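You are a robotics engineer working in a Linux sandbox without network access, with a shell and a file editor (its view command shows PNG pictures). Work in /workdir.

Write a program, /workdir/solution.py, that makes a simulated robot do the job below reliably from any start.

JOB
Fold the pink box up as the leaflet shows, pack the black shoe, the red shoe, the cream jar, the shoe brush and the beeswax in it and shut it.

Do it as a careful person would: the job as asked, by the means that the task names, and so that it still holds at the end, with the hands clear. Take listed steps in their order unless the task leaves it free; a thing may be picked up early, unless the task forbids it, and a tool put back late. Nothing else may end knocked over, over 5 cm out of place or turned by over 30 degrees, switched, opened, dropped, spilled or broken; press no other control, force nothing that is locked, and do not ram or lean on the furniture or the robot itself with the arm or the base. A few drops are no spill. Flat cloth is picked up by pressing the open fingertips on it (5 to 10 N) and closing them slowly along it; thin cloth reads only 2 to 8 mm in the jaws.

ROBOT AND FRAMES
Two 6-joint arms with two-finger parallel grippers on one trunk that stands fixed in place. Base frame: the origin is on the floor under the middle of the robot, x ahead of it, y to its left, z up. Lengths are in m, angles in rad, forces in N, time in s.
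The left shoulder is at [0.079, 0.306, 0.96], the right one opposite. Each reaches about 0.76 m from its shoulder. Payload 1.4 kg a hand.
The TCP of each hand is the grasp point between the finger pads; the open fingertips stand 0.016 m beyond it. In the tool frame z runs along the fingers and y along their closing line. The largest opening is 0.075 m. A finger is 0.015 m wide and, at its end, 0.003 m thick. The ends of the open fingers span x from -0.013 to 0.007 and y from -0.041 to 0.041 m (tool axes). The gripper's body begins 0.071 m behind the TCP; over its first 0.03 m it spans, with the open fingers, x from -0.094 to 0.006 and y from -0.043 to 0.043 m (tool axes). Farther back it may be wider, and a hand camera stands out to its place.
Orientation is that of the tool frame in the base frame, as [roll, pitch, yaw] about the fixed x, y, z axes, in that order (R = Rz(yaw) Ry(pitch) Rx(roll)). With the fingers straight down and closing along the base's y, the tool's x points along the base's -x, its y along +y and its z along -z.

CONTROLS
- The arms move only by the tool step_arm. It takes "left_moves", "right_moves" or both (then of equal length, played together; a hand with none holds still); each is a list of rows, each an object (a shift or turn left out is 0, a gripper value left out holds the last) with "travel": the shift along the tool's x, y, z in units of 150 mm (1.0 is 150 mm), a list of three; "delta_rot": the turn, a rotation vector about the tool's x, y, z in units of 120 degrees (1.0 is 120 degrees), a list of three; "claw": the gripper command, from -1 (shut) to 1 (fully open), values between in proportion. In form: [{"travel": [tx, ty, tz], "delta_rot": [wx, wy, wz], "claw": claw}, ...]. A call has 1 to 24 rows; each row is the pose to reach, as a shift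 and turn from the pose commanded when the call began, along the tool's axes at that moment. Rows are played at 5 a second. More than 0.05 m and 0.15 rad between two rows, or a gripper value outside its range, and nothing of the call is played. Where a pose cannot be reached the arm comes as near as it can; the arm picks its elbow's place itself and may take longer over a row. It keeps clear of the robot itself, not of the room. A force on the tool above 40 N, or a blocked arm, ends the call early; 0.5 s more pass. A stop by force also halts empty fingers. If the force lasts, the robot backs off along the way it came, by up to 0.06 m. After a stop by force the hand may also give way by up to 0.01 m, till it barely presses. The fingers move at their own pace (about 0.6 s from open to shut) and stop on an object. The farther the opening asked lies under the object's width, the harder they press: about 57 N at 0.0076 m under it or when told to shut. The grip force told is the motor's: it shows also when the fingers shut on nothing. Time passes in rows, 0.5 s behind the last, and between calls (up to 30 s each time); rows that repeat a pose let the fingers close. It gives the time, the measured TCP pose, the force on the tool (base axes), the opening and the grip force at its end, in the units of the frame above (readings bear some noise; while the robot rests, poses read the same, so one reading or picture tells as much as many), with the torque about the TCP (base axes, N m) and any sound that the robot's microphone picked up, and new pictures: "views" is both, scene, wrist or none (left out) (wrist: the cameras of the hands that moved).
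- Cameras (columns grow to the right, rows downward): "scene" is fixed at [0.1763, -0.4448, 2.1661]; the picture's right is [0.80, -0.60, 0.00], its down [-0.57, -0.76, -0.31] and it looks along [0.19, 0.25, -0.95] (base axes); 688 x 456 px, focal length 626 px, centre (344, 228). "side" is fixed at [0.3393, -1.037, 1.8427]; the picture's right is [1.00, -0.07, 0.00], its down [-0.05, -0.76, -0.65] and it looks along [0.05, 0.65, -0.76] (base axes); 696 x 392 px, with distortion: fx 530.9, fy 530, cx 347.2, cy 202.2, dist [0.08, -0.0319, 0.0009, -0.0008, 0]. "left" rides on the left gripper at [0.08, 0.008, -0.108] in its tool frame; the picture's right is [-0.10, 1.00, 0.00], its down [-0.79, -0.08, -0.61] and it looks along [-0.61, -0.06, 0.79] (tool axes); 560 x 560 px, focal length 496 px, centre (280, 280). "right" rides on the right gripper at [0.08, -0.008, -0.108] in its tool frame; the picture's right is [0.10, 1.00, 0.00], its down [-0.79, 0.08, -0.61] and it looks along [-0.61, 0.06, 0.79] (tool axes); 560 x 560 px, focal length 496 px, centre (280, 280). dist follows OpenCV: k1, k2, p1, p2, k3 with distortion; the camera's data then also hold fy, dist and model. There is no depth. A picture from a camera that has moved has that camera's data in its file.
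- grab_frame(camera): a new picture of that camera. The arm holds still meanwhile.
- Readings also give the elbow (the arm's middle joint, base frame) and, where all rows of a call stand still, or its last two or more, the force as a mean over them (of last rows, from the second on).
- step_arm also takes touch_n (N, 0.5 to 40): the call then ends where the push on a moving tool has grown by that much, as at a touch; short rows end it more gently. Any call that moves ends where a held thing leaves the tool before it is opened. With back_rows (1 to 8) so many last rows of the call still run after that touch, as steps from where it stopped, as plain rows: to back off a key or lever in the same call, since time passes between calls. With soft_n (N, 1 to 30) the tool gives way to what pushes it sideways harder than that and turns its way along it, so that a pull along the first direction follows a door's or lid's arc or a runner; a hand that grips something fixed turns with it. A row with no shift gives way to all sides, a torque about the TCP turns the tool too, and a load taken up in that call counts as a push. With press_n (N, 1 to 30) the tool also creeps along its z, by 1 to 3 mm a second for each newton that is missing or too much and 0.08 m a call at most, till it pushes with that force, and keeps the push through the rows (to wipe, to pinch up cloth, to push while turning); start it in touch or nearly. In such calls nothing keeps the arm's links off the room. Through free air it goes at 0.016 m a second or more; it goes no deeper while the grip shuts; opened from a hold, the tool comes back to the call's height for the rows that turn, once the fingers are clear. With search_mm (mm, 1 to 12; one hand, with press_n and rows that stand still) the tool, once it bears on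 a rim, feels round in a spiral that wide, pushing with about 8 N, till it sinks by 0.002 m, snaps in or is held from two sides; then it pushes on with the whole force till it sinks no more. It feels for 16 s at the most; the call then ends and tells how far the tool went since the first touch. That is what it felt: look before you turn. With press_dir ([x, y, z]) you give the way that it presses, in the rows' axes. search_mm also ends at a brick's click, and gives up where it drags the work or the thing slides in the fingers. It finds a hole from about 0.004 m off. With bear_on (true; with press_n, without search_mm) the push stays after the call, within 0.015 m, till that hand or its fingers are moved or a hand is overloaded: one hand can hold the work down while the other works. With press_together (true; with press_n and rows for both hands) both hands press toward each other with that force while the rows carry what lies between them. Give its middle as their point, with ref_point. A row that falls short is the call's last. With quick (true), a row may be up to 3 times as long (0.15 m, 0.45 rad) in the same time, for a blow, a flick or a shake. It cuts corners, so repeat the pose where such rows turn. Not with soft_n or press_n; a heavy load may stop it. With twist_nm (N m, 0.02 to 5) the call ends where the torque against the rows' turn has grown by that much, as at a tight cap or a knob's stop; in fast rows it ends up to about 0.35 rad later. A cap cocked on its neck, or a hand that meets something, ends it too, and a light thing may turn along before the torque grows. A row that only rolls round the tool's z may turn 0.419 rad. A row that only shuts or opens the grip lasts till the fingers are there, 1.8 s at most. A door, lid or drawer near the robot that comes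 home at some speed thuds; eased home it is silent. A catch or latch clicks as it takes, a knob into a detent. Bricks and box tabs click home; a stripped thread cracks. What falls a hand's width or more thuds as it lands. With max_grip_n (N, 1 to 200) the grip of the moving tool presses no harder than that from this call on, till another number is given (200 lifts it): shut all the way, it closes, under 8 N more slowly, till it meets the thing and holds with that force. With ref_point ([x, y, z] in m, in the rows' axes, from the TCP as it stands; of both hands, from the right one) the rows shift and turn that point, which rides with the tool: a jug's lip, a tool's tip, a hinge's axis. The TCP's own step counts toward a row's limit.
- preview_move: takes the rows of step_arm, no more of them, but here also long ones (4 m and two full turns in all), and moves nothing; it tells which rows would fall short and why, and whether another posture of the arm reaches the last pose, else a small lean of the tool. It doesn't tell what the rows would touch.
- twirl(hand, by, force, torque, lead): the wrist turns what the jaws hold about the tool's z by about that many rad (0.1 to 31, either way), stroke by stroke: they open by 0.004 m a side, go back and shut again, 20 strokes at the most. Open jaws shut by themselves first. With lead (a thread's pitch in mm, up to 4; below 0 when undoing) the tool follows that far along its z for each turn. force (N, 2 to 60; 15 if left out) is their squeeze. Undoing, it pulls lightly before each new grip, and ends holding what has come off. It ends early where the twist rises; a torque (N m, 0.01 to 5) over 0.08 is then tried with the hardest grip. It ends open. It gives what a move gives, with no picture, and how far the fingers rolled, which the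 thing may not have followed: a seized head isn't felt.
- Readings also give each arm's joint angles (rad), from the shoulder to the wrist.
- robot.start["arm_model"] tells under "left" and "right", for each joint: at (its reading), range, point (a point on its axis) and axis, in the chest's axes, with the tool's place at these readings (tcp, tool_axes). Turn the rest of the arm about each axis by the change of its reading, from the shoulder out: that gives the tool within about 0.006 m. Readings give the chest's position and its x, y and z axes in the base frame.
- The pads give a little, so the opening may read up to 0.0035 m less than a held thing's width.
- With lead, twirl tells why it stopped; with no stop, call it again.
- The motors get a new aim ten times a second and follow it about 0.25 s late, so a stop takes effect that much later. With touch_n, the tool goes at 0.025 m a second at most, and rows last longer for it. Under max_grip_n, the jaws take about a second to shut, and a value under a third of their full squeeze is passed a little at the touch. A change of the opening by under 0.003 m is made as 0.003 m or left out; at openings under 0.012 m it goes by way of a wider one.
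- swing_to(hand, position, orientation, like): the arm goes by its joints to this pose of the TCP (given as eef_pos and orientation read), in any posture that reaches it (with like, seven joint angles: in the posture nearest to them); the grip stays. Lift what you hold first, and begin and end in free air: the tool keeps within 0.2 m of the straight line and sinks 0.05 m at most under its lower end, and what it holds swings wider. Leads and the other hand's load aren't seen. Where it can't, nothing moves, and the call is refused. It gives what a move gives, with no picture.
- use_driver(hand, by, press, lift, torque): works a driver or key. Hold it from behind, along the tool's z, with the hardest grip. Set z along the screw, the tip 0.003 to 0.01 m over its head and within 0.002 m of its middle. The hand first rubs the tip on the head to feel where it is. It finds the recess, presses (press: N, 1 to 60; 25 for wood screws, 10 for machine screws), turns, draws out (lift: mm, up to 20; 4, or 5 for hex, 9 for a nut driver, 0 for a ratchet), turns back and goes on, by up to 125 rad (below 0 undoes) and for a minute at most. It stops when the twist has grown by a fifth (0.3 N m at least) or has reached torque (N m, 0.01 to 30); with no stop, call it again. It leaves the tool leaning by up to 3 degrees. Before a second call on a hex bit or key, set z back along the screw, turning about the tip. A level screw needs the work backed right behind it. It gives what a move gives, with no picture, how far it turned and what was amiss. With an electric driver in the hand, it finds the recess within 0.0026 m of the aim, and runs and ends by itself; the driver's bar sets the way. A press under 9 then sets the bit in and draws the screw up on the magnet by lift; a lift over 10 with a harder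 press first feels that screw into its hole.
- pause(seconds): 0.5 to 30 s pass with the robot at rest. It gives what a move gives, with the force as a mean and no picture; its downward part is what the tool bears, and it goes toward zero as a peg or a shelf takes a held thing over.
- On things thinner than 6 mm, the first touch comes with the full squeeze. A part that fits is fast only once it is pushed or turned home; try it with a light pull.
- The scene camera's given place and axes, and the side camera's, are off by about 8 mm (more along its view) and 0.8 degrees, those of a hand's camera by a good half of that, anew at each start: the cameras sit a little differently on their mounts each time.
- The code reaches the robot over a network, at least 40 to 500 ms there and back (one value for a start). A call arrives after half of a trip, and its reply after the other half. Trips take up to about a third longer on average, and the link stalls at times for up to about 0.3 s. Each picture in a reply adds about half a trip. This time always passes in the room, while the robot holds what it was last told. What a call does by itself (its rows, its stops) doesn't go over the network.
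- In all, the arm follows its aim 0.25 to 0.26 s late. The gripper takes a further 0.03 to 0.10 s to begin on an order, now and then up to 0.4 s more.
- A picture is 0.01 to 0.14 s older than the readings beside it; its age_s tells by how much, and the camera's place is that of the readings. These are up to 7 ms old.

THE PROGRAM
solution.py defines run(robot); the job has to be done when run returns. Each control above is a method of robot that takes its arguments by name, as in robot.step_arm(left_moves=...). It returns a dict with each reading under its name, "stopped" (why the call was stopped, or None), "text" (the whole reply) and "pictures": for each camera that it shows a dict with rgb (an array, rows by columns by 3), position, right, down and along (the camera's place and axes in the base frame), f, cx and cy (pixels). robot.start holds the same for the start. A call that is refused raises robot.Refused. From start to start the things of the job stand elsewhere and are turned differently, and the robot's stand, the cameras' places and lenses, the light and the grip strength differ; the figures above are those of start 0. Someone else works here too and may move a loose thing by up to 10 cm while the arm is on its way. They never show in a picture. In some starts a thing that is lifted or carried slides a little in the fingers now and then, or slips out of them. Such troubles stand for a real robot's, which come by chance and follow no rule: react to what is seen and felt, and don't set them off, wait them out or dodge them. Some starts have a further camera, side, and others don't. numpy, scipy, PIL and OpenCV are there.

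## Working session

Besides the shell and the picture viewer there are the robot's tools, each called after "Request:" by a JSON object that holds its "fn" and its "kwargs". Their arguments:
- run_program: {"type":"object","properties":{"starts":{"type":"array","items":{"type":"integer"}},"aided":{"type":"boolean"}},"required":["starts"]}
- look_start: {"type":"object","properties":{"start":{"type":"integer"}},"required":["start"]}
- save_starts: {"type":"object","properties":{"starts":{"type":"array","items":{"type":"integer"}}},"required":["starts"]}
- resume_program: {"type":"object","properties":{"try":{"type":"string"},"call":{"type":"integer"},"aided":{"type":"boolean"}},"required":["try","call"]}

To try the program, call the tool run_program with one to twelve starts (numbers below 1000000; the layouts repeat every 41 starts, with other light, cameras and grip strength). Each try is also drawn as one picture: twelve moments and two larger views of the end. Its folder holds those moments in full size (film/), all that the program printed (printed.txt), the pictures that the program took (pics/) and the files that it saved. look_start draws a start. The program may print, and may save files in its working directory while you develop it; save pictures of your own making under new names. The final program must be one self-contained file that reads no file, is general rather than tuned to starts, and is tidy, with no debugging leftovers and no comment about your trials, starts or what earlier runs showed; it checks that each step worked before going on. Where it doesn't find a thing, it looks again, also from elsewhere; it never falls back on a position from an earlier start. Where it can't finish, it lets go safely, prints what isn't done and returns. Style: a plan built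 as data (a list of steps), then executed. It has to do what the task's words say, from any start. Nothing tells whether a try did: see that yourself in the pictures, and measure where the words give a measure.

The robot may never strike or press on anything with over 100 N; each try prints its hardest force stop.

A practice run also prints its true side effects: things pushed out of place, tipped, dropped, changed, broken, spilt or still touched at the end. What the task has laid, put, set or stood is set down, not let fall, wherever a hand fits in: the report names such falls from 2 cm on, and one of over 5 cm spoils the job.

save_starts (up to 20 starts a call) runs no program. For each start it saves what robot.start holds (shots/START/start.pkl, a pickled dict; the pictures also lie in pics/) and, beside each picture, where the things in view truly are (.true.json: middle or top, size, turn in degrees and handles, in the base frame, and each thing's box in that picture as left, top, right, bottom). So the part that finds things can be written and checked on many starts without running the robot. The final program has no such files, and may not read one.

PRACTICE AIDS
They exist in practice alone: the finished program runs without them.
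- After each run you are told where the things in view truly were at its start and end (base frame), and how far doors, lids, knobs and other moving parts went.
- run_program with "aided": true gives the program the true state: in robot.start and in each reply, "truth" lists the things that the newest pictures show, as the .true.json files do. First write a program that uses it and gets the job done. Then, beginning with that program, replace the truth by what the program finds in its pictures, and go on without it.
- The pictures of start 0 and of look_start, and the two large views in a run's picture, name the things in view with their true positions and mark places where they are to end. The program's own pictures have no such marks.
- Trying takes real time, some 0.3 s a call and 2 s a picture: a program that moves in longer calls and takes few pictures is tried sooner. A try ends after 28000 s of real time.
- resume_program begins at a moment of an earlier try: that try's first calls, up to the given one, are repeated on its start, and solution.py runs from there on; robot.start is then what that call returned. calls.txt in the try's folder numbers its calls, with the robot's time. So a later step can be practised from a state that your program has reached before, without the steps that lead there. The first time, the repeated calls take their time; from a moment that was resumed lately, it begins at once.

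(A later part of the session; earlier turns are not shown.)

View /workdir/runs/045_start21/film.png

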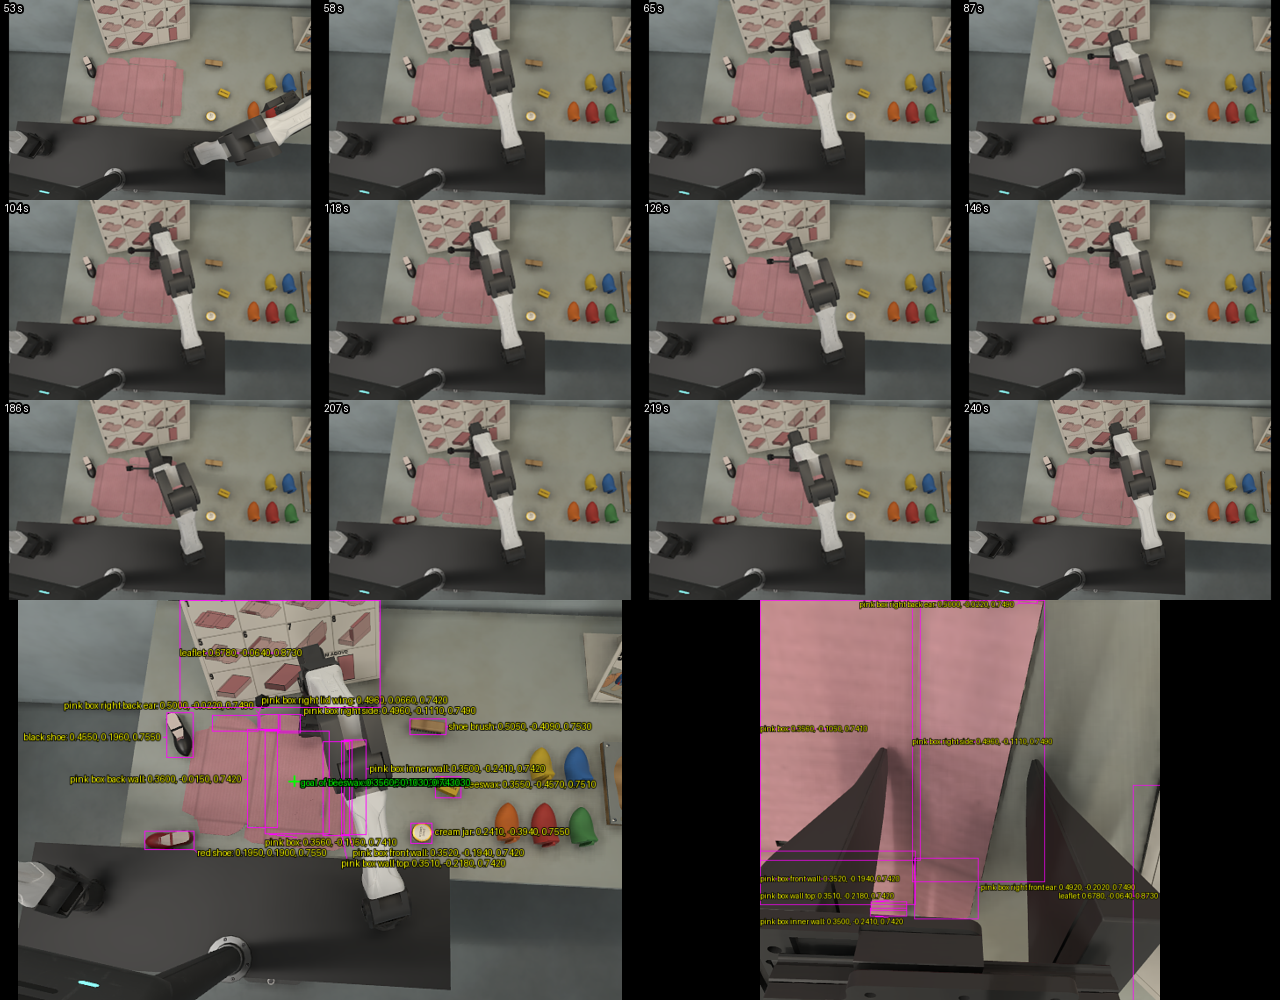

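```bash
cd /workdir
cat > y1.py <<'E'
THICK = 2.7
LENGTH = {"side": 41.1, "wing": 32.9, "flap": 32.5, "wall": 39.9}
class Push:
    def __init__(s, cell, name, hand, sense, along, pitch=0):
        s.cell, s.name, s.arm, s.sense, s.along, s.pitch = cell, name, cell.arms[hand], sense, along, pitch
        s.L = LENGTH[name.split()[-1]]
        s.F = cell.world.panels()[PANELS[name][0]] @ CREASE[name]
    def at(s, x, z, lean=0, gap=OPEN, fx=0, fz=0):
        pad = np.array([0, -s.sense*gap/2, TIP])
        tool = s.F @ shift(x, s.along, z) @ ry(lean) @ rz(90*s.sense) @ DOWN @ ry(s.pitch) @ shift(*-pad)
        return Pose(tool, gap, s.F[:3,:3] @ (fx, 0, fz), pad)
    def edge(s, th, R, Tn=3.5, lean=8, dz=0):
        x, z = s.L*cos(th)+1.5*sin(th), s.L*sin(th)-1.5*cos(th)
        return s.at(x, z+dz, lean, OPEN, -R*cos(th)-Tn*sin(th), -R*sin(th)+Tn*cos(th))
    def face(s, th, r=30, Tn=5, gap=10, lean=0):
        x, z = r*cos(th)+1.5*sin(th), r*sin(th)-1.5*cos(th)
        return s.at(x, z, lean, gap, -Tn*sin(th), Tn*cos(th))
    def show(s, tag):
        T = inverse(s.F) @ s.arm.tool(); g = s.arm.gap(); o = apply(T, (0, -s.sense*g/2, TIP)); F = s.F[:3,:3].T
        print('%s tip %.1f %.1f lean %.1f g%.1f F%.0f,%.0f' % (tag, o[0], o[2]+1.5, bearing(-T[2,2], -T[0,2]), g, *(F@s.arm.force())[::2]), hinges(), truebox())
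def hold_pose(cell, hand, spot, roll, lean, z, P=0, gap=OPEN):
    box = cell.world.box()
    return Pose(box @ shift(*spot, CARD+z) @ rz(roll) @ DOWN @ ry(lean) @ shift(0, 0, -TIP), gap, (0, 0, -P))
def pick(cell, name, spots, ways):
    best = []
    for hand in HANDS:
        for sense in (1, -1):
          for pitch in (0, -12, 12):
            s = Push(cell, name, hand, sense, 0, pitch); P = ways(s); m = s.arm.room(*P)
            if m < 4: continue
            o = cell.arms[OTHER[hand]]
            for spot in spots:
                for roll in (0, 180, 30, -30, 150, 210):
                    for lean in (-12, 0, 12):
                        h = hold_pose(cell, o.hand, spot, roll, lean, 0, 20)
                        mh = o.room(h, hold_pose(cell, o.hand, spot, roll, lean, 70))
                        if mh > 4: best.append((min(m, mh, s.arm.room(*P, beside=h))-abs(pitch)/3-abs(lean)/6, m, mh, s, (spot, roll, lean)))
    best.sort(key=lambda b: -b[0])
    for b in best[:3]: print(np.array(b[:3]), b[3].arm.hand, b[3].sense, b[3].pitch, b[4])
    return best[0][3:]
def hold(cell, hand, h, P=20):
    arm = cell.arms[hand]
    arm.swing(hold_pose(cell, hand, *h, 70)); arm.move(hold_pose(cell, hand, *h, 10)); arm.settle(); arm.move(hold_pose(cell, hand, *h, 0), hold_pose(cell, hand, *h, 0, P), step=5)
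def run(robot):
    cell = begin(robot); w = cell.world; name = 'right side'
    s, h = pick(cell, name, [(-60, 0), (-85, 0)], lambda s: [s.at(s.L+6, 70, 8), s.edge(0, 14), s.edge(45, 5), s.face(90), s.face(170)])
    arm = s.arm; park(cell)
    arm.swing(s.at(s.L+6, 70, 8)); w.doubt_box(4, 1.5); print('see %.2f' % w.see_box(cell.look(arm.hand)))
    s = Push(cell, name, arm.hand, s.sense, 0, s.pitch)
    hold(cell, OTHER[arm.hand], h)
    arm.move(s.at(s.L+5, 10, 8)); arm.settle(); arm.move(s.at(s.L+5, -1.5, 8), s.at(s.L+5, -1.5, 8, fz=-4), step=5); s.show('down')
    arm.move(s.at(s.L, -1.5, 8, fx=-3, fz=-4), s.at(s.L, -1.5, 8, fx=-14, fz=-3), step=5); s.show('push')
    for th, R in ((5, 13), (15, 11), (30, 8), (45, 5)):
        arm.move(s.edge(th, R, min(th/6, 3.5)), step=5); s.show('th%d' % th)
    arm.move(s.at(15, 25, 8, fx=-5), step=5); s.show('in')
    arm.move(s.at(1.5, 28, 0, fx=-5), step=5); s.show('90')
    arm.move(s.at(40, 28, 0), step=10); s.show('rel')
    checkpoint(cell, 'a')
    for peak in (110, 130, 150, 170):
        arm.move(s.face(90, gap=OPEN), *[s.face(t, gap=OPEN, lean=4) for t in range(100, peak+1, 10)], step=8); s.show('peak%d' % peak)
        arm.move(*[s.face(t, Tn=0, gap=OPEN, lean=4) for t in range(peak, 89, -20)], s.at(35, 28, 0), step=10); s.show(' rel')
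        cell.call('pause', seconds=5); s.show(' 5s')
    checkpoint(cell, 'b')
E
./mk.sh y1.py runs/038_start21/ck_slid.pkl
```

```text
call 44
```

Request:
{"fn": "resume_program", "kwargs": {"try": "038_start21", "call": 44, "aided": true}}

```text
start 21: the program ran to its end; ended at 145 s after 35 calls; force stops 0; side effects: sample box is still touched; picture: runs/046_start21/film.png
truly, at the start (base frame, m): pink box middle [0.353, -0.163, 0.741], turned -4.0 degrees; black shoe middle [0.452, 0.184, 0.755], turned 130.0 degrees; pink box inside top [0.353, -0.161, 0.743], turned -4.0 degrees; red shoe middle [0.195, 0.19, 0.755], turned 11.0 degrees; cream jar middle [0.241, -0.394, 0.755], turned 174.0 degrees; shoe brush middle [0.505, -0.409, 0.753], turned 174.0 degrees; beeswax middle [0.355, -0.457, 0.751], turned -112.0 degrees; orange last forepart middle [0.276, -0.595, 0.767], turned -90.0 degrees; red last forepart middle [0.277, -0.68, 0.767], turned -90.0 degrees; pink box left lid wing middle [0.233, 0.023, 0.741], turned to 0.0 degrees (shut 90.0, open 0.0); pink box left back ear middle [0.218, -0.064, 0.741], turned to 0.0 degrees (shut 90.0, open 0.0); pink box lid middle [0.365, 0.011, 0.741], turned to -0.0 degrees (shut 90.0, open 0.0); pink box back wall middle [0.359, -0.073, 0.741], turned to -0.0 degrees (shut 90.0, open 0.0); green last forepart middle [0.276, -0.765, 0.767], turned -90.0 degrees; pink box lid flap middle [0.37, 0.091, 0.741], turned to 0.0 degrees (shut 90.0, open 0.0); pink box left side middle [0.211, -0.153, 0.741], turned to 0.0 degrees (shut 90.0, open 0.0)
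truly, at the end (base frame, m): pink box middle [0.246, -0.109, 0.741], turned -5.0 degrees; black shoe middle [0.455, 0.196, 0.755], turned 118.0 degrees; pink box inside top [0.247, -0.107, 0.743], turned -5.0 degrees; red shoe middle [0.168, 0.202, 0.755], turned -27.0 degrees; cream jar middle [0.241, -0.394, 0.755], turned 174.0 degrees; shoe brush middle [0.505, -0.409, 0.753], turned 174.0 degrees; beeswax middle [0.355, -0.457, 0.751], turned -112.0 degrees; pink box right side middle [0.388, -0.121, 0.742], turned to 0.0 degrees (shut 90.0, open 0.0); pink box back wall middle [0.254, -0.02, 0.742], turned to 0.0 degrees (shut 90.0, open 0.0); pink box front wall middle [0.239, -0.198, 0.742], turned to 0.0 degrees (shut 90.0, open 0.0); pink box right back ear middle [0.395, -0.033, 0.742], turned to 0.2 degrees (shut 90.0, open 0.0); pink box wall top middle [0.237, -0.222, 0.742], turned to 0.0 degrees (shut 90.0, open 0.0); pink box right front ear middle [0.38, -0.212, 0.742], turned to 0.0 degrees (shut 90.0, open 0.0); pink box inner wall middle [0.235, -0.245, 0.742], turned to 0.0 degrees (shut 90.0, open 0.0); pink box lid middle [0.262, 0.065, 0.742], turned to -0.0 degrees (shut 90.0, open 0.0); pink box right lid wing middle [0.394, 0.056, 0.742], turned to 0.0 degrees (shut 90.0, open 0.0)
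truly, parts that move: pink box left lid wing turns from 90 (shut) to 0 (open) degrees: 0 at the start, 0 to 0 on the way, 0 at the end; pink box left back ear turns from 90 (shut) to 0 (open) degrees: 0 at the start, 0 to 0.1 on the way, 0.1 at the end; pink box lid turns from 90 (shut) to 0 (open) degrees: -0 at the start, -0 to -0 on the way, -0 at the end; pink box back wall turns from 90 (shut) to 0 (open) degrees: -0 at the start, -0 to 0.1 on the way, 0 at the end; pink box lid flap turns from 90 (shut) to 0 (open) degrees: 0 at the start, 0 to 0 on the way, 0 at the end; pink box left side turns from 90 (shut) to 0 (open) degrees: 0 at the start, 0 to 0.1 on the way, 0.1 at the end; pink box inner wall turns from 90 (shut) to 0 (open) degrees: -0 at the start, -0 to -0 on the way, 0 at the end; pink box left front ear turns from 90 (shut) to 0 (open) degrees: 0 at the start, 0 to 0 on the way, 0 at the end
[ 1.  16.6 27.1] right -1 12 ((-60, 0), 210, -12)
[-1.2 16.6  4.8] right -1 12 ((-60, 0), 210, 12)
[-5.7 16.6 18. ] right -1 12 ((-60, 0), -30, -12)
see 0.99
down tip 47.3 4.0 lean 7.6 g75.0 F2,6  359 -105 z741 yaw-2 t0
  !! stopped in row 24 (right hand): the arm was blocked (hand on something outside); the commanded pose is now the measured one
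push tip 46.6 4.6 lean 6.6 g75.0 F2,1  359 -105 z741 yaw-2 t0
th5 tip -52.7 2.9 lean 27.6 g75.0 F6,3  253 -108 z742 yaw-4 t0
th15 tip -55.3 2.5 lean 28.2 g75.0 F-1,1  253 -108 z742 yaw-4 t0
th30 tip -58.3 3.0 lean 28.3 g75.0 F-0,1  248 -109 z742 yaw-5 t0
th45 tip -36.5 12.3 lean 22.3 g75.0 F2,-1  248 -109 z742 yaw-5 t0
in tip -39.9 16.2 lean 19.7 g75.0 F4,-1  248 -109 z742 yaw-5 t0
90 tip -55.0 15.5 lean 11.7 g75.0 F3,0  248 -109 z742 yaw-5 t0
rel tip 27.9 26.6 lean 3.1 g75.0 F-7,1  248 -109 z742 yaw-5 t0
CHECKPOINT a call 67 t94
peak110 tip -56.8 17.8 lean 13.9 g74.7 F6,-1  248 -109 z741 yaw-5 t0
 rel tip 22.5 26.6 lean 2.9 g75.0 F-1,1  248 -109 z741 yaw-5 t0
 5s tip 23.0 26.9 lean 2.8 g75.0 F-2,-0  248 -109 z741 yaw-5 t0
peak130 tip -57.7 13.7 lean 12.5 g74.7 F4,1  248 -109 z741 yaw-5 t0
 rel tip 24.1 27.7 lean 2.7 g75.0 F4,-0  248 -109 z741 yaw-5 t0
 5s tip 24.3 27.3 lean 2.7 g75.0 F0,-1  248 -109 z741 yaw-5 t0
peak150 tip -56.4 9.2 lean 10.7 g75.0 F4,3  247 -109 z741 yaw-5 t0
 rel tip 21.9 27.3 lean 3.0 g75.0 F-2,-0  247 -109 z741 yaw-5 t0
 5s tip 22.1 27.4 lean 3.0 g75.0 F-2,0  247 -109 z741 yaw-5 t0
peak170 tip -55.7 8.7 lean 10.3 g75.0 F6,7  246 -109 z741 yaw-5 t0
 rel tip 21.8 26.7 lean 3.1 g75.0 F-2,0  246 -109 z741 yaw-5 t0
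 5s tip 22.0 26.9 lean 3.0 g75.0 F-2,1  246 -109 z741 yaw-5 t0
CHECKPOINT b call 79 t145
```

```bash
cd /workdir && python3 - <<'E'
s=open('src/c_arm.py').read()
s=s.replace("""                for arm in rows:
                    arm.resume()""","""                for arm in self.arms.values():
                    arm.resume()""")
open('src/c_arm.py','w').write(s)
s=open('dev.py').read()
s+='''_play = Cell.play
def _devplay(s, rows, **o):
    ok = _play(s, rows, **o)
    if not ok and getattr(DEV, 'strict', False): raise Stuck('stopped')
    return ok
Cell.play = _devplay
'''
open('dev.py','w').write(s)
s=open('y1.py').read()
s=s.replace("cell = begin(robot);","cell = begin(robot); DEV.strict = True;")
s=s.replace("fx=-14, fz=-3","fx=-7.5, fz=-2").replace("((5, 13), (15, 11), (30, 8), (45, 5))","((5, 7), (15, 6.5), (30, 5), (45, 3))").replace("s.edge(0, 14)","s.edge(0, 7)")
s=s.replace("hold(cell, OTHER[arm.hand], h)","hold(cell, OTHER[arm.hand], h); checkpoint(cell, 'h')")
open('y1.py','w').write(s)
E
./mk.sh y1.py runs/038_start21/ck_slid.pkl
```

```text
call 44
```

Request:
{"fn": "resume_program", "kwargs": {"try": "038_start21", "call": 44, "aided": true}}

```text
start 21: the program crashed; ended at 86 s after 22 calls; force stops 0; side effects: sample box is still touched; picture: runs/047_start21/film.png
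truly, at the start (base frame, m): pink box middle [0.353, -0.163, 0.741], turned -4.0 degrees; black shoe middle [0.452, 0.184, 0.755], turned 130.0 degrees; pink box inside top [0.353, -0.161, 0.743], turned -4.0 degrees; red shoe middle [0.195, 0.19, 0.755], turned 11.0 degrees; cream jar middle [0.241, -0.394, 0.755], turned 174.0 degrees; shoe brush middle [0.505, -0.409, 0.753], turned 174.0 degrees; beeswax middle [0.355, -0.457, 0.751], turned -112.0 degrees; orange last forepart middle [0.276, -0.595, 0.767], turned -90.0 degrees; red last forepart middle [0.277, -0.68, 0.767], turned -90.0 degrees; pink box left lid wing middle [0.233, 0.023, 0.741], turned to 0.0 degrees (shut 90.0, open 0.0); pink box left back ear middle [0.218, -0.064, 0.741], turned to 0.0 degrees (shut 90.0, open 0.0); pink box lid middle [0.365, 0.011, 0.741], turned to -0.0 degrees (shut 90.0, open 0.0); pink box back wall middle [0.359, -0.073, 0.741], turned to -0.0 degrees (shut 90.0, open 0.0); green last forepart middle [0.276, -0.765, 0.767], turned -90.0 degrees; pink box lid flap middle [0.37, 0.091, 0.741], turned to 0.0 degrees (shut 90.0, open 0.0); pink box left side middle [0.211, -0.153, 0.741], turned to 0.0 degrees (shut 90.0, open 0.0)
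truly, at the end (base frame, m): pink box middle [0.359, -0.105, 0.741], turned -2.0 degrees; black shoe middle [0.455, 0.196, 0.755], turned 118.0 degrees; pink box inside top [0.359, -0.103, 0.743], turned -2.0 degrees; red shoe middle [0.195, 0.19, 0.755], turned 11.0 degrees; cream jar middle [0.241, -0.394, 0.755], turned 174.0 degrees; shoe brush middle [0.505, -0.409, 0.753], turned 174.0 degrees; beeswax middle [0.355, -0.457, 0.751], turned -112.0 degrees; pink box left side middle [0.217, -0.1, 0.742], turned to 0.1 degrees (shut 90.0, open 0.0); pink box right side middle [0.501, -0.109, 0.741], turned to 0.0 degrees (shut 90.0, open 0.0); pink box back wall middle [0.362, -0.015, 0.741], turned to 0.1 degrees (shut 90.0, open 0.0); pink box front wall middle [0.356, -0.195, 0.742], turned to 0.0 degrees (shut 90.0, open 0.0); pink box left back ear middle [0.22, -0.011, 0.742], turned to 0.1 degrees (shut 90.0, open 0.0); pink box right front ear middle [0.498, -0.201, 0.742], turned to 0.0 degrees (shut 90.0, open 0.0); pink box left front ear middle [0.214, -0.192, 0.742], turned to 0.0 degrees (shut 90.0, open 0.0); pink box right back ear middle [0.503, -0.02, 0.742], turned to 0.2 degrees (shut 90.0, open 0.0); pink box wall top middle [0.355, -0.219, 0.742], turned to -0.0 degrees (shut 90.0, open 0.0)
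truly, parts that move: pink box left lid wing turns from 90 (shut) to 0 (open) degrees: 0 at the start, 0 to 0 on the way, 0 at the end; pink box left back ear turns from 90 (shut) to 0 (open) degrees: 0 at the start, 0 to 0.1 on the way, 0.1 at the end; pink box lid turns from 90 (shut) to 0 (open) degrees: -0 at the start, -0 to -0 on the way, -0 at the end; pink box back wall turns from 90 (shut) to 0 (open) degrees: -0 at the start, -0 to 0.1 on the way, 0.1 at the end; pink box lid flap turns from 90 (shut) to 0 (open) degrees: 0 at the start, 0 to 0 on the way, 0 at the end; pink box left side turns from 90 (shut) to 0 (open) degrees: 0 at the start, 0 to 0.1 on the way, 0.1 at the end; pink box inner wall turns from 90 (shut) to 0 (open) degrees: -0 at the start, -0 to -0 on the way, -0 at the end; pink box left front ear turns from 90 (shut) to 0 (open) degrees: 0 at the start, 0 to 0 on the way, 0 at the end
[10.6 16.6 18. ] right -1 12 ((-60, 0), -30, -12)
[10.6 16.6 27.1] right -1 12 ((-60, 0), 210, -12)
[ 8.9  9.  24.3] right -1 0 ((-85, 0), -30, 0)
see 0.98
CHECKPOINT h call 53 t67
down tip 48.1 4.0 lean 7.6 g75.0 F1,6  359 -105 z741 yaw-2 t0
push tip 44.3 5.1 lean 7.2 g75.0 F4,4  359 -105 z741 yaw-2 t0
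th5 tip 44.2 6.1 lean 7.7 g75.0 F7,-2 SR2 359 -105 z741 yaw-2 t0
th15 tip 43.5 9.7 lean 7.6 g75.0 F8,-1 SR6 359 -105 z741 yaw-2 t0
th30 tip 42.5 14.0 lean 7.3 g75.0 F8,-3 SR13 359 -105 z741 yaw-2 t0
th45 tip -1.8 19.8 lean 15.0 g75.0 F2,-0  359 -105 z741 yaw-2 t0
in tip -24.6 16.1 lean 16.3 g75.0 F2,-1  359 -105 z741 yaw-2 t0
  !! right hand out of reach, approached as far as the arm can: row 4 (row 4: the arm would meet the other arm; short by 0.007 m and 0.052 rad)
Traceback (most recent call last):
  File "solution.py", line 844, in run
    arm.move(s.at(1.5, 28, 0, fx=-5), step=5); s.show('90')
    ~~~~~~~~^^^^^^^^^^^^^^^^^^^^^^^^^^^^^^^^^
  File "solution.py", line 377, in move
    return self.cell.play({self: self.rows(poses, step, turn)}, **options)
           ~~~~~~~~~~~~~~^^^^^^^^^^^^^^^^^^^^^^^^^^^^^^^^^^^^^^^^^^^^^^^^^
  File "solution.py", line 786, in _devplay
    if not ok and getattr(DEV, 'strict', False): raise Stuck('stopped')
                                                 ^^^^^^^^^^^^^^^^^^^^^^
<run_path>.Stuck: stopped
```

```bash
cd /workdir && python3 - <<'E'
s=open('src/c_arm.py').read()
s=s.replace("""    def plan(self, pose):""","""    def push(self):
        \"\"\"The force that the tool exerts, from how far its joints give way.\"\"\"
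        q = self.joints()
        frames = links(self.hand, q)
        point = apply(frames[6], self.goal.at)
        give = np.array([torques(frames, point, axis) for axis in np.eye(3)]).T / STIFFNESS[:, None]
        return np.linalg.lstsq(give, self.command - self.trail - self.trim - q, rcond=None)[0]

    def plan(self, pose):""")
open('src/c_arm.py','w').write(s)
s=open('y1.py').read()
s=s.replace("""F%.0f,%.0f' % (tag, o[0], o[2]+1.5, bearing(-T[2,2], -T[0,2]), g, *(F@s.arm.force())[::2]), hinges(), truebox())""","""F%.0f,%.0f P%.1f,%.1f' % (tag, o[0], o[2]+1.5, bearing(-T[2,2], -T[0,2]), g, *(F@s.arm.force())[::2], *(F@s.arm.push())[::2]), hinges(), 'Tn %.1f' % ((F@s.arm.push())@(-sin(now(s.name)),0,cos(now(s.name)))))""")
i=s.index("def run(robot)")
s=s[:i]+'''def run(robot):
    cell = begin(robot); DEV.strict = True; w = cell.world; name = 'right side'
    s = Push(cell, name, 'right', -1, 0, 12); arm = s.arm
    arm.move(s.at(s.L+5, 10, 8)); arm.settle(); s.show('air'); arm.move(s.at(s.L+5, -1.5, 8), s.at(s.L+5, -1.5, 8, fz=-2), step=5); s.show('down')
    arm.move(s.at(s.L, -1.5, 8, fx=-3, fz=-2), s.at(s.L, -1.5, 8, fx=-7.5, fz=-1), step=5); s.show('push')
    for th in range(5, 51, 5):
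        x, z = s.L*cos(th)+1.5*sin(th), s.L*sin(th)-1.5*cos(th)
        arm.move(s.at(x, z, 8, fx=-7.5, fz=min(th/8, 2.5)), step=3); s.show('th%d' % th)
    checkpoint(cell, 'a')
'''
open('y1.py','w').write(s)
E
./mk.sh y1.py runs/047_start21/ck_h.pkl
```

```text
call 53
```

Request:
{"fn": "resume_program", "kwargs": {"try": "047_start21", "call": 53, "aided": true}}

```text
start 21: the program ran to its end; ended at 89 s after 17 calls; force stops 0; side effects: sample box is still touched; picture: runs/048_start21/film.png
truly, at the start (base frame, m): pink box middle [0.353, -0.163, 0.741], turned -4.0 degrees; black shoe middle [0.452, 0.184, 0.755], turned 130.0 degrees; pink box inside top [0.353, -0.161, 0.743], turned -4.0 degrees; red shoe middle [0.195, 0.19, 0.755], turned 11.0 degrees; cream jar middle [0.241, -0.394, 0.755], turned 174.0 degrees; shoe brush middle [0.505, -0.409, 0.753], turned 174.0 degrees; beeswax middle [0.355, -0.457, 0.751], turned -112.0 degrees; orange last forepart middle [0.276, -0.595, 0.767], turned -90.0 degrees; red last forepart middle [0.277, -0.68, 0.767], turned -90.0 degrees; pink box left lid wing middle [0.233, 0.023, 0.741], turned to 0.0 degrees (shut 90.0, open 0.0); pink box left back ear middle [0.218, -0.064, 0.741], turned to 0.0 degrees (shut 90.0, open 0.0); pink box lid middle [0.365, 0.011, 0.741], turned to -0.0 degrees (shut 90.0, open 0.0); pink box back wall middle [0.359, -0.073, 0.741], turned to -0.0 degrees (shut 90.0, open 0.0); green last forepart middle [0.276, -0.765, 0.767], turned -90.0 degrees; pink box lid flap middle [0.37, 0.091, 0.741], turned to 0.0 degrees (shut 90.0, open 0.0); pink box left side middle [0.211, -0.153, 0.741], turned to 0.0 degrees (shut 90.0, open 0.0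)
truly, at the end (base frame, m): pink box middle [0.358, -0.105, 0.741], turned -2.0 degrees; black shoe middle [0.455, 0.196, 0.755], turned 118.0 degrees; pink box inside top [0.358, -0.103, 0.743], turned -2.0 degrees; red shoe middle [0.195, 0.19, 0.755], turned 11.0 degrees; cream jar middle [0.241, -0.394, 0.755], turned 174.0 degrees; shoe brush middle [0.505, -0.409, 0.753], turned 174.0 degrees; beeswax middle [0.355, -0.457, 0.751], turned -112.0 degrees; pink box left side middle [0.216, -0.1, 0.742], turned to 0.1 degrees (shut 90.0, open 0.0); pink box right side middle [0.5, -0.109, 0.742], turned to 2.0 degrees (shut 90.0, open 0.0); pink box back wall middle [0.361, -0.015, 0.741], turned to 0.1 degrees (shut 90.0, open 0.0); pink box front wall middle [0.355, -0.195, 0.742], turned to 0.0 degrees (shut 90.0, open 0.0); pink box left back ear middle [0.219, -0.011, 0.742], turned to 0.1 degrees (shut 90.0, open 0.0); pink box left front ear middle [0.213, -0.192, 0.742], turned to 0.0 degrees (shut 90.0, open 0.0); pink box right front ear middle [0.497, -0.201, 0.742], turned to 0.0 degrees (shut 90.0, open 0.0); pink box wall top middle [0.354, -0.218, 0.742], turned to -0.0 degrees (shut 90.0, open 0.0); pink box right back ear middle [0.502, -0.02, 0.742], turned to 0.2 degrees (shut 90.0, open 0.0)
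truly, parts that move: pink box left lid wing turns from 90 (shut) to 0 (open) degrees: 0 at the start, 0 to 0 on the way, 0 at the end; pink box left back ear turns from 90 (shut) to 0 (open) degrees: 0 at the start, 0 to 0.1 on the way, 0.1 at the end; pink box lid turns from 90 (shut) to 0 (open) degrees: -0 at the start, -0 to -0 on the way, -0 at the end; pink box back wall turns from 90 (shut) to 0 (open) degrees: -0 at the start, -0 to 0.1 on the way, 0.1 at the end; pink box lid flap turns from 90 (shut) to 0 (open) degrees: 0 at the start, 0 to 0 on the way, 0 at the end; pink box left side turns from 90 (shut) to 0 (open) degrees: 0 at the start, 0 to 0.1 on the way, 0.1 at the end; pink box inner wall turns from 90 (shut) to 0 (open) degrees: -0 at the start, -0 to -0 on the way, -0 at the end; pink box left front ear turns from 90 (shut) to 0 (open) degrees: 0 at the start, 0 to 0 on the way, 0 at the end
air tip 47.2 12.9 lean 7.7 g75.0 F4,-0 P-0.2,-0.3  Tn -0.3
down tip 46.9 4.4 lean 7.9 g75.0 F4,3 P0.3,-3.5  Tn -3.5
push tip 44.1 4.8 lean 7.2 g75.0 F7,2 P-7.8,-2.0  Tn -2.0
th5 tip 44.3 6.4 lean 7.5 g75.0 F9,-2 P-7.5,-0.0 SR2 Tn 0.2
th10 tip 43.9 8.1 lean 7.5 g75.0 F9,-1 P-7.6,1.2 SR4 Tn 1.7
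th15 tip 43.7 10.5 lean 7.7 g75.0 F7,-2 P-7.3,1.8 SR8 Tn 2.8
th20 tip 42.3 14.8 lean 7.3 g75.0 F10,-3 P-7.9,2.6 SR14 Tn 4.5
th25 tip -10.1 12.6 lean 17.6 g75.0 F2,-0 P-1.3,0.9 SR2 Tn 0.9
th30 tip -20.1 16.0 lean 19.6 g75.0 F4,-1 P-0.0,0.3 SR2 Tn 0.3
th35 tip -21.4 18.5 lean 19.7 g75.0 F3,-1 P0.1,0.3 SR2 Tn 0.3
th40 tip -23.0 21.8 lean 19.7 g75.0 F1,-1 P0.2,0.2 SR2 Tn 0.2
th45 tip -26.4 23.7 lean 19.9 g75.0 F1,0 P0.3,0.4 SR2 Tn 0.4
th50 tip -27.2 27.6 lean 19.6 g75.0 F5,-2 P0.1,0.2 SR2 Tn 0.2
CHECKPOINT a call 70 t89
```

```bash
cd /workdir
python3 - <<'E'
s=open('y1.py').read()
i=s.index("def run(robot)")
s=s[:i]+'''def run(robot):
    cell = begin(robot); DEV.strict = True; w = cell.world; name = 'right side'
    s = Push(cell, name, 'right', -1, 0, 12); arm = s.arm
    arm.move(s.at(s.L+5, 25, 8), s.at(s.L+5, 10, 8)); arm.settle(); s.show('air'); arm.move(s.at(s.L+5, -1.5, 8), s.at(s.L+5, -1.5, 8, fz=-2), step=5); s.show('down')
    arm.move(s.at(s.L, -1.5, 8, fx=-3, fz=-2), s.at(s.L, -1.5, 8, fx=-7.5, fz=-1), step=5); s.show('push')
    for th in range(5, 61, 5):
        x, z = s.L*cos(th)+1.5*sin(th), s.L*sin(th)-1.5*cos(th)
        arm.move(s.at(x, z, 8, fx=-7.5, fz=min(th/8, 2.5) if th < 40 else 1), step=3); s.show('th%d' % th)
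        if th > 20 and now(name) < 8: return
    checkpoint(cell, 'b')
'''
open('y1.py','w').write(s)
E
./mk.sh y1.py runs/048_start21/ck_a.pkl
```

```text
call 70
```

Request:
{"fn": "resume_program", "kwargs": {"try": "048_start21", "call": 70, "aided": true}}

```text
start 21: the program ran to its end; ended at 111 s after 17 calls; force stops 0; side effects: sample box is still touched; sample box right side is still touched; picture: runs/049_start21/film.png
truly, at the start (base frame, m): pink box middle [0.353, -0.163, 0.741], turned -4.0 degrees; black shoe middle [0.452, 0.184, 0.755], turned 130.0 degrees; pink box inside top [0.353, -0.161, 0.743], turned -4.0 degrees; red shoe middle [0.195, 0.19, 0.755], turned 11.0 degrees; cream jar middle [0.241, -0.394, 0.755], turned 174.0 degrees; shoe brush middle [0.505, -0.409, 0.753], turned 174.0 degrees; beeswax middle [0.355, -0.457, 0.751], turned -112.0 degrees; orange last forepart middle [0.276, -0.595, 0.767], turned -90.0 degrees; red last forepart middle [0.277, -0.68, 0.767], turned -90.0 degrees; pink box left lid wing middle [0.233, 0.023, 0.741], turned to 0.0 degrees (shut 90.0, open 0.0); pink box left back ear middle [0.218, -0.064, 0.741], turned to 0.0 degrees (shut 90.0, open 0.0); pink box lid middle [0.365, 0.011, 0.741], turned to -0.0 degrees (shut 90.0, open 0.0); pink box back wall middle [0.359, -0.073, 0.741], turned to -0.0 degrees (shut 90.0, open 0.0); green last forepart middle [0.276, -0.765, 0.767], turned -90.0 degrees; pink box lid flap middle [0.37, 0.091, 0.741], turned to 0.0 degrees (shut 90.0, open 0.0); pink box left side middle [0.211, -0.153, 0.741], turned to 0.0 degrees (shut 90.0, open 0.0)
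truly, at the end (base frame, m): pink box middle [0.357, -0.105, 0.741], turned -2.0 degrees; black shoe middle [0.455, 0.196, 0.755], turned 118.0 degrees; pink box inside top [0.357, -0.103, 0.743], turned -2.0 degrees; red shoe middle [0.195, 0.19, 0.755], turned 11.0 degrees; cream jar middle [0.241, -0.394, 0.755], turned 174.0 degrees; shoe brush middle [0.505, -0.409, 0.753], turned 174.0 degrees; beeswax middle [0.355, -0.457, 0.751], turned -112.0 degrees; pink box right side middle [0.485, -0.109, 0.761], turned to 69.6 degrees (shut 90.0, open 0.0); pink box left side middle [0.215, -0.1, 0.742], turned to 0.1 degrees (shut 90.0, open 0.0); pink box right front ear middle [0.482, -0.2, 0.761], turned to 0.0 degrees (shut 90.0, open 0.0); pink box right back ear middle [0.488, -0.02, 0.761], turned to 0.2 degrees (shut 90.0, open 0.0); pink box back wall middle [0.36, -0.015, 0.741], turned to 0.1 degrees (shut 90.0, open 0.0); pink box front wall middle [0.354, -0.194, 0.742], turned to 0.0 degrees (shut 90.0, open 0.0); pink box left back ear middle [0.218, -0.011, 0.742], turned to 0.1 degrees (shut 90.0, open 0.0); pink box left front ear middle [0.212, -0.191, 0.742], turned to 0.0 degrees (shut 90.0, open 0.0); pink box wall top middle [0.353, -0.218, 0.742], turned to -0.0 degrees (shut 90.0, open 0.0)
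truly, parts that move: pink box left lid wing turns from 90 (shut) to 0 (open) degrees: 0 at the start, 0 to 0 on the way, 0 at the end; pink box left back ear turns from 90 (shut) to 0 (open) degrees: 0 at the start, 0 to 0.1 on the way, 0.1 at the end; pink box lid turns from 90 (shut) to 0 (open) degrees: -0 at the start, -0 to -0 on the way, -0 at the end; pink box back wall turns from 90 (shut) to 0 (open) degrees: -0 at the start, -0 to 0.1 on the way, 0.1 at the end; pink box lid flap turns from 90 (shut) to 0 (open) degrees: 0 at the start, 0 to 0 on the way, 0 at the end; pink box left side turns from 90 (shut) to 0 (open) degrees: 0 at the start, 0 to 0.1 on the way, 0.1 at the end; pink box right side turns from 90 (shut) to 0 (open) degrees: 0.1 at the start, 0.1 to 69.6 on the way, 69.6 at the end; pink box front wall turns from 90 (shut) to 0 (open) degrees: 0 at the start, 0 to 0 on the way, 0 at the end
air tip 46.7 11.4 lean 7.8 g75.0 F3,0 P-0.2,0.1 SR2 Tn 0.1
down tip 46.8 3.6 lean 8.0 g75.0 F-2,6 P0.3,-3.3 SR2 Tn -3.3
push tip 42.9 4.9 lean 7.6 g75.0 F7,3 P-7.5,-2.3 SR2 Tn -2.1
th5 tip 42.7 5.3 lean 7.7 g75.0 F9,-0 P-7.5,0.2 SR2 Tn 0.5
th10 tip 42.4 6.9 lean 8.0 g75.0 F3,-1 P-7.3,1.2 SR5 Tn 1.9
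th15 tip 42.3 10.6 lean 7.9 g75.0 F9,-1 P-7.3,1.7 SR10 Tn 2.9
th20 tip 41.5 12.8 lean 7.9 g75.0 F9,-3 P-7.3,2.7 SR13 Tn 4.3
th25 tip 40.4 16.4 lean 7.6 g75.0 F5,-1 P-7.7,3.0 SR19 Tn 5.3
th30 tip 39.1 20.5 lean 7.6 g75.0 F10,-3 P-7.6,2.7 SR24 Tn 5.5
th35 tip 37.1 24.4 lean 7.6 g75.0 F9,-2 P-7.5,2.4 SR30 Tn 5.8
th40 tip 35.5 27.3 lean 7.5 g75.0 F11,-1 P-7.8,1.0 SR35 Tn 5.3
th45 tip 33.4 29.6 lean 7.6 g75.0 F9,-0 P-7.7,1.1 SR39 Tn 5.7
th50 tip 30.4 33.4 lean 7.8 g75.0 F9,1 P-7.4,0.5 SR46 Tn 5.7
th55 tip 26.5 36.9 lean 8.1 g75.0 F8,1 P-7.1,-0.1 SR54 Tn 5.7
th60 tip 16.8 40.2 lean 9.1 g75.0 F9,2 P-6.5,-0.9 SR70 Tn 5.7
CHECKPOINT b call 87 t111
```

```bash
cd /workdir
python3 - <<'E'
s=open('y1.py').read()
i=s.index("def run(robot)")
s=s[:i]+'''def run(robot):
    cell = begin(robot); DEV.strict = True; w = cell.world; name = 'right side'
    s = Push(cell, name, 'right', -1, 0, 12); arm = s.arm
    arm.move(s.at(45, 38, 8), step=5); s.show('rel'); cell.call('pause', seconds=3); s.show('3s')
    arm.move(s.at(45, 60, 8), s.at(50, 60, 0, gap=0), s.at(50, 25, 0, gap=0)); 
    def face(th, Tn=6.5, r=33): return s.at(r*cos(th)+1.5*sin(th)+3, r*sin(th)-1.5*cos(th), 0, 0, -Tn*sin(th), Tn*cos(th))
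    for peak in (90, 110, 130, 150, 170):
        arm.move(s.at(35, 30, 0, gap=0), face(90), *[face(t) for t in range(100, peak+1, 10)], step=8); s.show('peak%d' % peak)
        arm.move(*[face(t, Tn=0) for t in range(peak, 89, -20)], s.at(45, 30, 0, gap=0), step=10); s.show(' rel')
        cell.call('pause', seconds=5); s.show(' 5s')
    checkpoint(cell, 'c')
'''
open('y1.py','w').write(s)
E
./mk.sh y1.py runs/049_start21/ck_b.pkl
```

```text
call 87
```

Request:
{"fn": "resume_program", "kwargs": {"try": "049_start21", "call": 87, "aided": true}}

```text
start 21: the program ran to its end; ended at 188 s after 18 calls; force stops 0; side effects: sample box is still touched; picture: runs/050_start21/film.png
truly, at the start (base frame, m): pink box middle [0.353, -0.163, 0.741], turned -4.0 degrees; black shoe middle [0.452, 0.184, 0.755], turned 130.0 degrees; pink box inside top [0.353, -0.161, 0.743], turned -4.0 degrees; red shoe middle [0.195, 0.19, 0.755], turned 11.0 degrees; cream jar middle [0.241, -0.394, 0.755], turned 174.0 degrees; shoe brush middle [0.505, -0.409, 0.753], turned 174.0 degrees; beeswax middle [0.355, -0.457, 0.751], turned -112.0 degrees; orange last forepart middle [0.276, -0.595, 0.767], turned -90.0 degrees; red last forepart middle [0.277, -0.68, 0.767], turned -90.0 degrees; pink box left lid wing middle [0.233, 0.023, 0.741], turned to 0.0 degrees (shut 90.0, open 0.0); pink box left back ear middle [0.218, -0.064, 0.741], turned to 0.0 degrees (shut 90.0, open 0.0); pink box lid middle [0.365, 0.011, 0.741], turned to -0.0 degrees (shut 90.0, open 0.0); pink box back wall middle [0.359, -0.073, 0.741], turned to -0.0 degrees (shut 90.0, open 0.0); green last forepart middle [0.276, -0.765, 0.767], turned -90.0 degrees;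 pink box lid flap middle [0.37, 0.091, 0.741], turned to 0.0 degrees (shut 90.0, open 0.0); pink box left side middle [0.211, -0.153, 0.741], turned to 0.0 degrees (shut 90.0, open 0.0)
truly, at the end (base frame, m): pink box middle [0.357, -0.104, 0.741], turned -2.0 degrees; black shoe middle [0.455, 0.196, 0.755], turned 118.0 degrees; pink box inside top [0.357, -0.103, 0.743], turned -2.0 degrees; red shoe middle [0.195, 0.19, 0.755], turned 11.0 degrees; cream jar middle [0.241, -0.394, 0.755], turned 174.0 degrees; shoe brush middle [0.505, -0.409, 0.753], turned 174.0 degrees; beeswax middle [0.355, -0.457, 0.751], turned -112.0 degrees; pink box right side middle [0.481, -0.109, 0.762], turned to 81.7 degrees (shut 90.0, open 0.0); pink box left side middle [0.215, -0.1, 0.742], turned to 0.2 degrees (shut 90.0, open 0.0); pink box right front ear middle [0.478, -0.2, 0.762], turned to -0.7 degrees (shut 90.0, open 0.0); pink box right back ear middle [0.484, -0.02, 0.762], turned to -0.7 degrees (shut 90.0, open 0.0); pink box back wall middle [0.36, -0.015, 0.741], turned to 0.1 degrees (shut 90.0, open 0.0); pink box front wall middle [0.354, -0.194, 0.742], turned to 0.0 degrees (shut 90.0, open 0.0); pink box left back ear middle [0.218, -0.011, 0.742], turned to 0.1 degrees (shut 90.0, open 0.0); pink box left front ear middle [0.212, -0.191, 0.742], turned to 0.0 degrees (shut 90.0, open 0.0); pink box wall top middle [0.353, -0.218, 0.742], turned to -0.0 degrees (shut 90.0, open 0.0)
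truly, parts that move: pink box left lid wing turns from 90 (shut) to 0 (open) degrees: 0 at the start, 0 to 0 on the way, 0 at the end; pink box left back ear turns from 90 (shut) to 0 (open) degrees: 0 at the start, 0 to 0.1 on the way, 0.1 at the end; pink box lid turns from 90 (shut) to 0 (open) degrees: -0 at the start, -0 to -0 on the way, -0 at the end; pink box back wall turns from 90 (shut) to 0 (open) degrees: -0 at the start, -0 to 0.1 on the way, 0.1 at the end; pink box lid flap turns from 90 (shut) to 0 (open) degrees: 0 at the start, 0 to 0 on the way, 0 at the end; pink box left side turns from 90 (shut) to 0 (open) degrees: 0 at the start, 0 to 0.2 on the way, 0.2 at the end; pink box right side turns from 90 (shut) to 0 (open) degrees: 2 at the start, 2 to 140.7 on the way, 81.7 at the end; pink box front wall turns from 90 (shut) to 0 (open) degrees: 0 at the start, 0 to 0 on the way, 0 at the end
rel tip 47.0 38.2 lean 7.9 g75.0 F-1,1 P-0.1,0.3 SR35 Tn 0.3
3s tip 47.1 38.2 lean 7.9 g75.0 F-1,0 P-0.1,0.3 SR35 Tn 0.3
peak90 tip -12.6 39.3 lean 3.4 g0.0 F3,0 P-4.3,-2.9 SR116 Tn 5.1
 rel tip 45.1 30.3 lean -0.1 g0.0 F-7,2 P-0.0,0.5 SR61 Tn 0.3
 5s tip 46.3 30.7 lean -0.2 g0.0 F-2,0 P-0.0,0.2 SR61 Tn 0.1
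peak110 tip -21.2 30.9 lean 3.2 g0.0 F7,2 P-4.4,-2.7 SR135 FR-2 BR-2 Tn 5.0
 rel tip 45.7 30.3 lean -0.0 g0.0 F-4,0 P0.1,0.3 SR72 FR-1 BR-1 Tn 0.0
 5s tip 46.1 30.6 lean -0.1 g0.0 F-2,1 P0.0,0.3 SR72 FR-1 BR-1 Tn 0.1
peak130 tip -21.7 29.2 lean 1.1 g0.0 F6,5 P-4.4,-5.1 SR137 FR-4 BR-4 Tn 6.7
 rel tip 44.4 31.6 lean 0.1 g0.0 F-5,0 P0.0,-0.2 SR77 FR-1 BR-1 Tn -0.1
 5s tip 44.7 32.0 lean 0.0 g0.0 F-3,1 P0.0,-0.3 SR77 FR-1 BR-1 Tn -0.1
peak150 tip -25.6 27.9 lean 0.6 g0.0 F4,10 P-2.4,-9.2 SR141 FR-12 BR-12 Tn 8.7
 rel tip 44.0 31.7 lean 0.1 g0.0 F-4,0 P-0.1,0.0 SR81 FR-1 BR-1 Tn 0.1
 5s tip 44.4 31.9 lean 0.1 g0.0 F-2,1 P-0.0,-0.1 SR81 FR-1 BR-1 Tn 0.0
peak170 tip -17.8 21.1 lean -2.2 g0.0 F2,10 P-1.5,-9.9 SR140 FR-13 BR-13 Tn 8.6
 rel tip 44.6 30.6 lean 0.4 g0.0 F-7,1 P0.4,0.1 SR82 FR-1 BR-1 Tn -0.4
 5s tip 45.6 31.3 lean 0.2 g0.0 F-2,0 P0.3,-0.2 SR82 FR-1 BR-1 Tn -0.3
CHECKPOINT c call 105 t188
```

```bash
cd /workdir
python3 - <<'E'
s=open('y1.py').read()
i=s.index("def run(robot)")
s=s[:i]+'''def run(robot):
    cell = begin(robot); DEV.strict = True; w = cell.world; name = 'right side'
    s = Push(cell, name, 'right', -1, 0, 12); arm = s.arm
    arm.move(s.at(s.L+5, 10, 8)); arm.settle(); arm.move(s.at(s.L+5, -1.5, 8), s.at(s.L+5, -1.5, 8, fz=-2), step=5)
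    arm.move(s.at(s.L, -1.5, 8, fx=-3, fz=-2), s.at(s.L, -1.5, 8, fx=-7.5, fz=-1), step=5); s.show('push')
    for f in (8.5, 9.5, 10.5, 11.5, 12.5, 13.5):
        d = inverse(forward('right', arm.plan(s.at(s.L, -1.5, 8, fx=-f, fz=-1))[1])) @ arm.read_pose()
        print(f, 'offset %.0f mm %.3f rad' % (np.linalg.norm(d[:3,3]), np.radians(np.linalg.norm(turn_of(d)))))
        arm.move(*[s.at(s.L, -1.5, 8, fx=-f, fz=-1)]*10, step=5); s.show('f'); print(truebox())
'''
open('y1.py','w').write(s)
E
./mk.sh y1.py runs/047_start21/ck_h.pkl
```

```text
call 53
```

Request:
{"fn": "resume_program", "kwargs": {"try": "047_start21", "call": 53, "aided": true}}

```text
start 21: the program crashed; ended at 92 s after 12 calls; force stops 0; side effects: sample box is still touched; picture: runs/051_start21/film.png
truly, at the start (base frame, m): pink box middle [0.353, -0.163, 0.741], turned -4.0 degrees; black shoe middle [0.452, 0.184, 0.755], turned 130.0 degrees; pink box inside top [0.353, -0.161, 0.743], turned -4.0 degrees; red shoe middle [0.195, 0.19, 0.755], turned 11.0 degrees; cream jar middle [0.241, -0.394, 0.755], turned 174.0 degrees; shoe brush middle [0.505, -0.409, 0.753], turned 174.0 degrees; beeswax middle [0.355, -0.457, 0.751], turned -112.0 degrees; orange last forepart middle [0.276, -0.595, 0.767], turned -90.0 degrees; red last forepart middle [0.277, -0.68, 0.767], turned -90.0 degrees; pink box left lid wing middle [0.233, 0.023, 0.741], turned to 0.0 degrees (shut 90.0, open 0.0); pink box left back ear middle [0.218, -0.064, 0.741], turned to 0.0 degrees (shut 90.0, open 0.0); pink box lid middle [0.365, 0.011, 0.741], turned to -0.0 degrees (shut 90.0, open 0.0); pink box back wall middle [0.359, -0.073, 0.741], turned to -0.0 degrees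 (shut 90.0, open 0.0); green last forepart middle [0.276, -0.765, 0.767], turned -90.0 degrees; pink box lid flap middle [0.37, 0.091, 0.741], turned to 0.0 degrees (shut 90.0, open 0.0); pink box left side middle [0.211, -0.153, 0.741], turned to 0.0 degrees (shut 90.0, open 0.0)
truly, at the end (base frame, m): pink box middle [0.355, -0.104, 0.741], turned -2.0 degrees; black shoe middle [0.455, 0.196, 0.755], turned 118.0 degrees; pink box inside top [0.355, -0.103, 0.743], turned -2.0 degrees; red shoe middle [0.195, 0.19, 0.755], turned 11.0 degrees; cream jar middle [0.241, -0.394, 0.755], turned 174.0 degrees; shoe brush middle [0.505, -0.409, 0.753], turned 174.0 degrees; beeswax middle [0.355, -0.457, 0.751], turned -112.0 degrees; pink box right side middle [0.497, -0.109, 0.742], turned to 0.1 degrees (shut 90.0, open 0.0); pink box left side middle [0.213, -0.099, 0.742], turned to 0.1 degrees (shut 90.0, open 0.0); pink box right front ear middle [0.494, -0.2, 0.742], turned to 0.0 degrees (shut 90.0, open 0.0); pink box right back ear middle [0.5, -0.02, 0.742], turned to 0.2 degrees (shut 90.0, open 0.0); pink box back wall middle [0.358, -0.015, 0.742], turned to 0.1 degrees (shut 90.0, open 0.0); pink box front wall middle [0.352, -0.194, 0.742], turned to 0.1 degrees (shut 90.0, open 0.0); pink box left back ear middle [0.217, -0.01, 0.742], turned to 0.1 degrees (shut 90.0, open 0.0); pink box left front ear middle [0.21, -0.191, 0.742], turned to 0.0 degrees (shut 90.0, open 0.0); pink box wall top middle [0.351, -0.218, 0.742], turned to -0.0 degrees (shut 90.0, open 0.0)
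truly, parts that move: pink box left lid wing turns from 90 (shut) to 0 (open) degrees: 0 at the start, 0 to 0 on the way, 0 at the end; pink box left back ear turns from 90 (shut) to 0 (open) degrees: 0 at the start, 0 to 0.1 on the way, 0.1 at the end; pink box lid turns from 90 (shut) to 0 (open) degrees: -0 at the start, -0 to -0 on the way, -0 at the end; pink box back wall turns from 90 (shut) to 0 (open) degrees: -0 at the start, -0 to 0.1 on the way, 0.1 at the end; pink box lid flap turns from 90 (shut) to 0 (open) degrees: 0 at the start, 0 to 0 on the way, 0 at the end; pink box left side turns from 90 (shut) to 0 (open) degrees: 0 at the start, 0 to 0.1 on the way, 0.1 at the end; pink box right side turns from 90 (shut) to 0 (open) degrees: 0.1 at the start, 0 to 0.1 on the way, 0.1 at the end; pink box front wall turns from 90 (shut) to 0 (open) degrees: 0 at the start, 0 to 0.1 on the way, 0.1 at the end
push tip 44.3 4.9 lean 7.2 g75.0 F9,4 P-7.8,-2.0  Tn -2.0
8.5 offset 72 mm 0.290 rad
f tip 44.7 5.0 lean 7.0 g75.0 F7,3 P-9.0,-2.0  Tn -2.0
359 -105 z741 yaw-2 t0
9.5 offset 79 mm 0.324 rad
f tip 45.2 5.0 lean 7.1 g75.0 F7,3 P-9.8,-2.1  Tn -2.1
359 -105 z741 yaw-2 t0
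10.5 offset 87 mm 0.352 rad
f tip 45.9 5.3 lean 6.9 g75.0 F11,5 P-10.9,-2.1  Tn -2.1
359 -105 z741 yaw-2 t0
11.5 offset 94 mm 0.385 rad
f tip 44.5 4.3 lean 7.1 g75.0 F12,4 P-12.0,-1.8  Tn -1.8
359 -105 z741 yaw-2 t0
12.5 offset 99 mm 0.412 rad
  !! stopped in row 11 (right hand): the arm was blocked (hand on something outside); the commanded pose is now the measured one
Traceback (most recent call last):
  File "solution.py", line 848, in run
    arm.move(*[s.at(s.L, -1.5, 8, fx=-f, fz=-1)]*10, step=5); s.show('f'); print(truebox())
    ~~~~~~~~^^^^^^^^^^^^^^^^^^^^^^^^^^^^^^^^^^^^^^^^^^^^^^^^
  File "solution.py", line 385, in move
    return self.cell.play({self: self.rows(poses, step, turn)}, **options)
           ~~~~~~~~~~~~~~^^^^^^^^^^^^^^^^^^^^^^^^^^^^^^^^^^^^^^^^^^^^^^^^^
  File "solution.py", line 794, in _devplay
    if not ok and getattr(DEV, 'strict', False): raise Stuck('stopped')
                                                 ^^^^^^^^^^^^^^^^^^^^^^
<run_path>.Stuck: stopped
```

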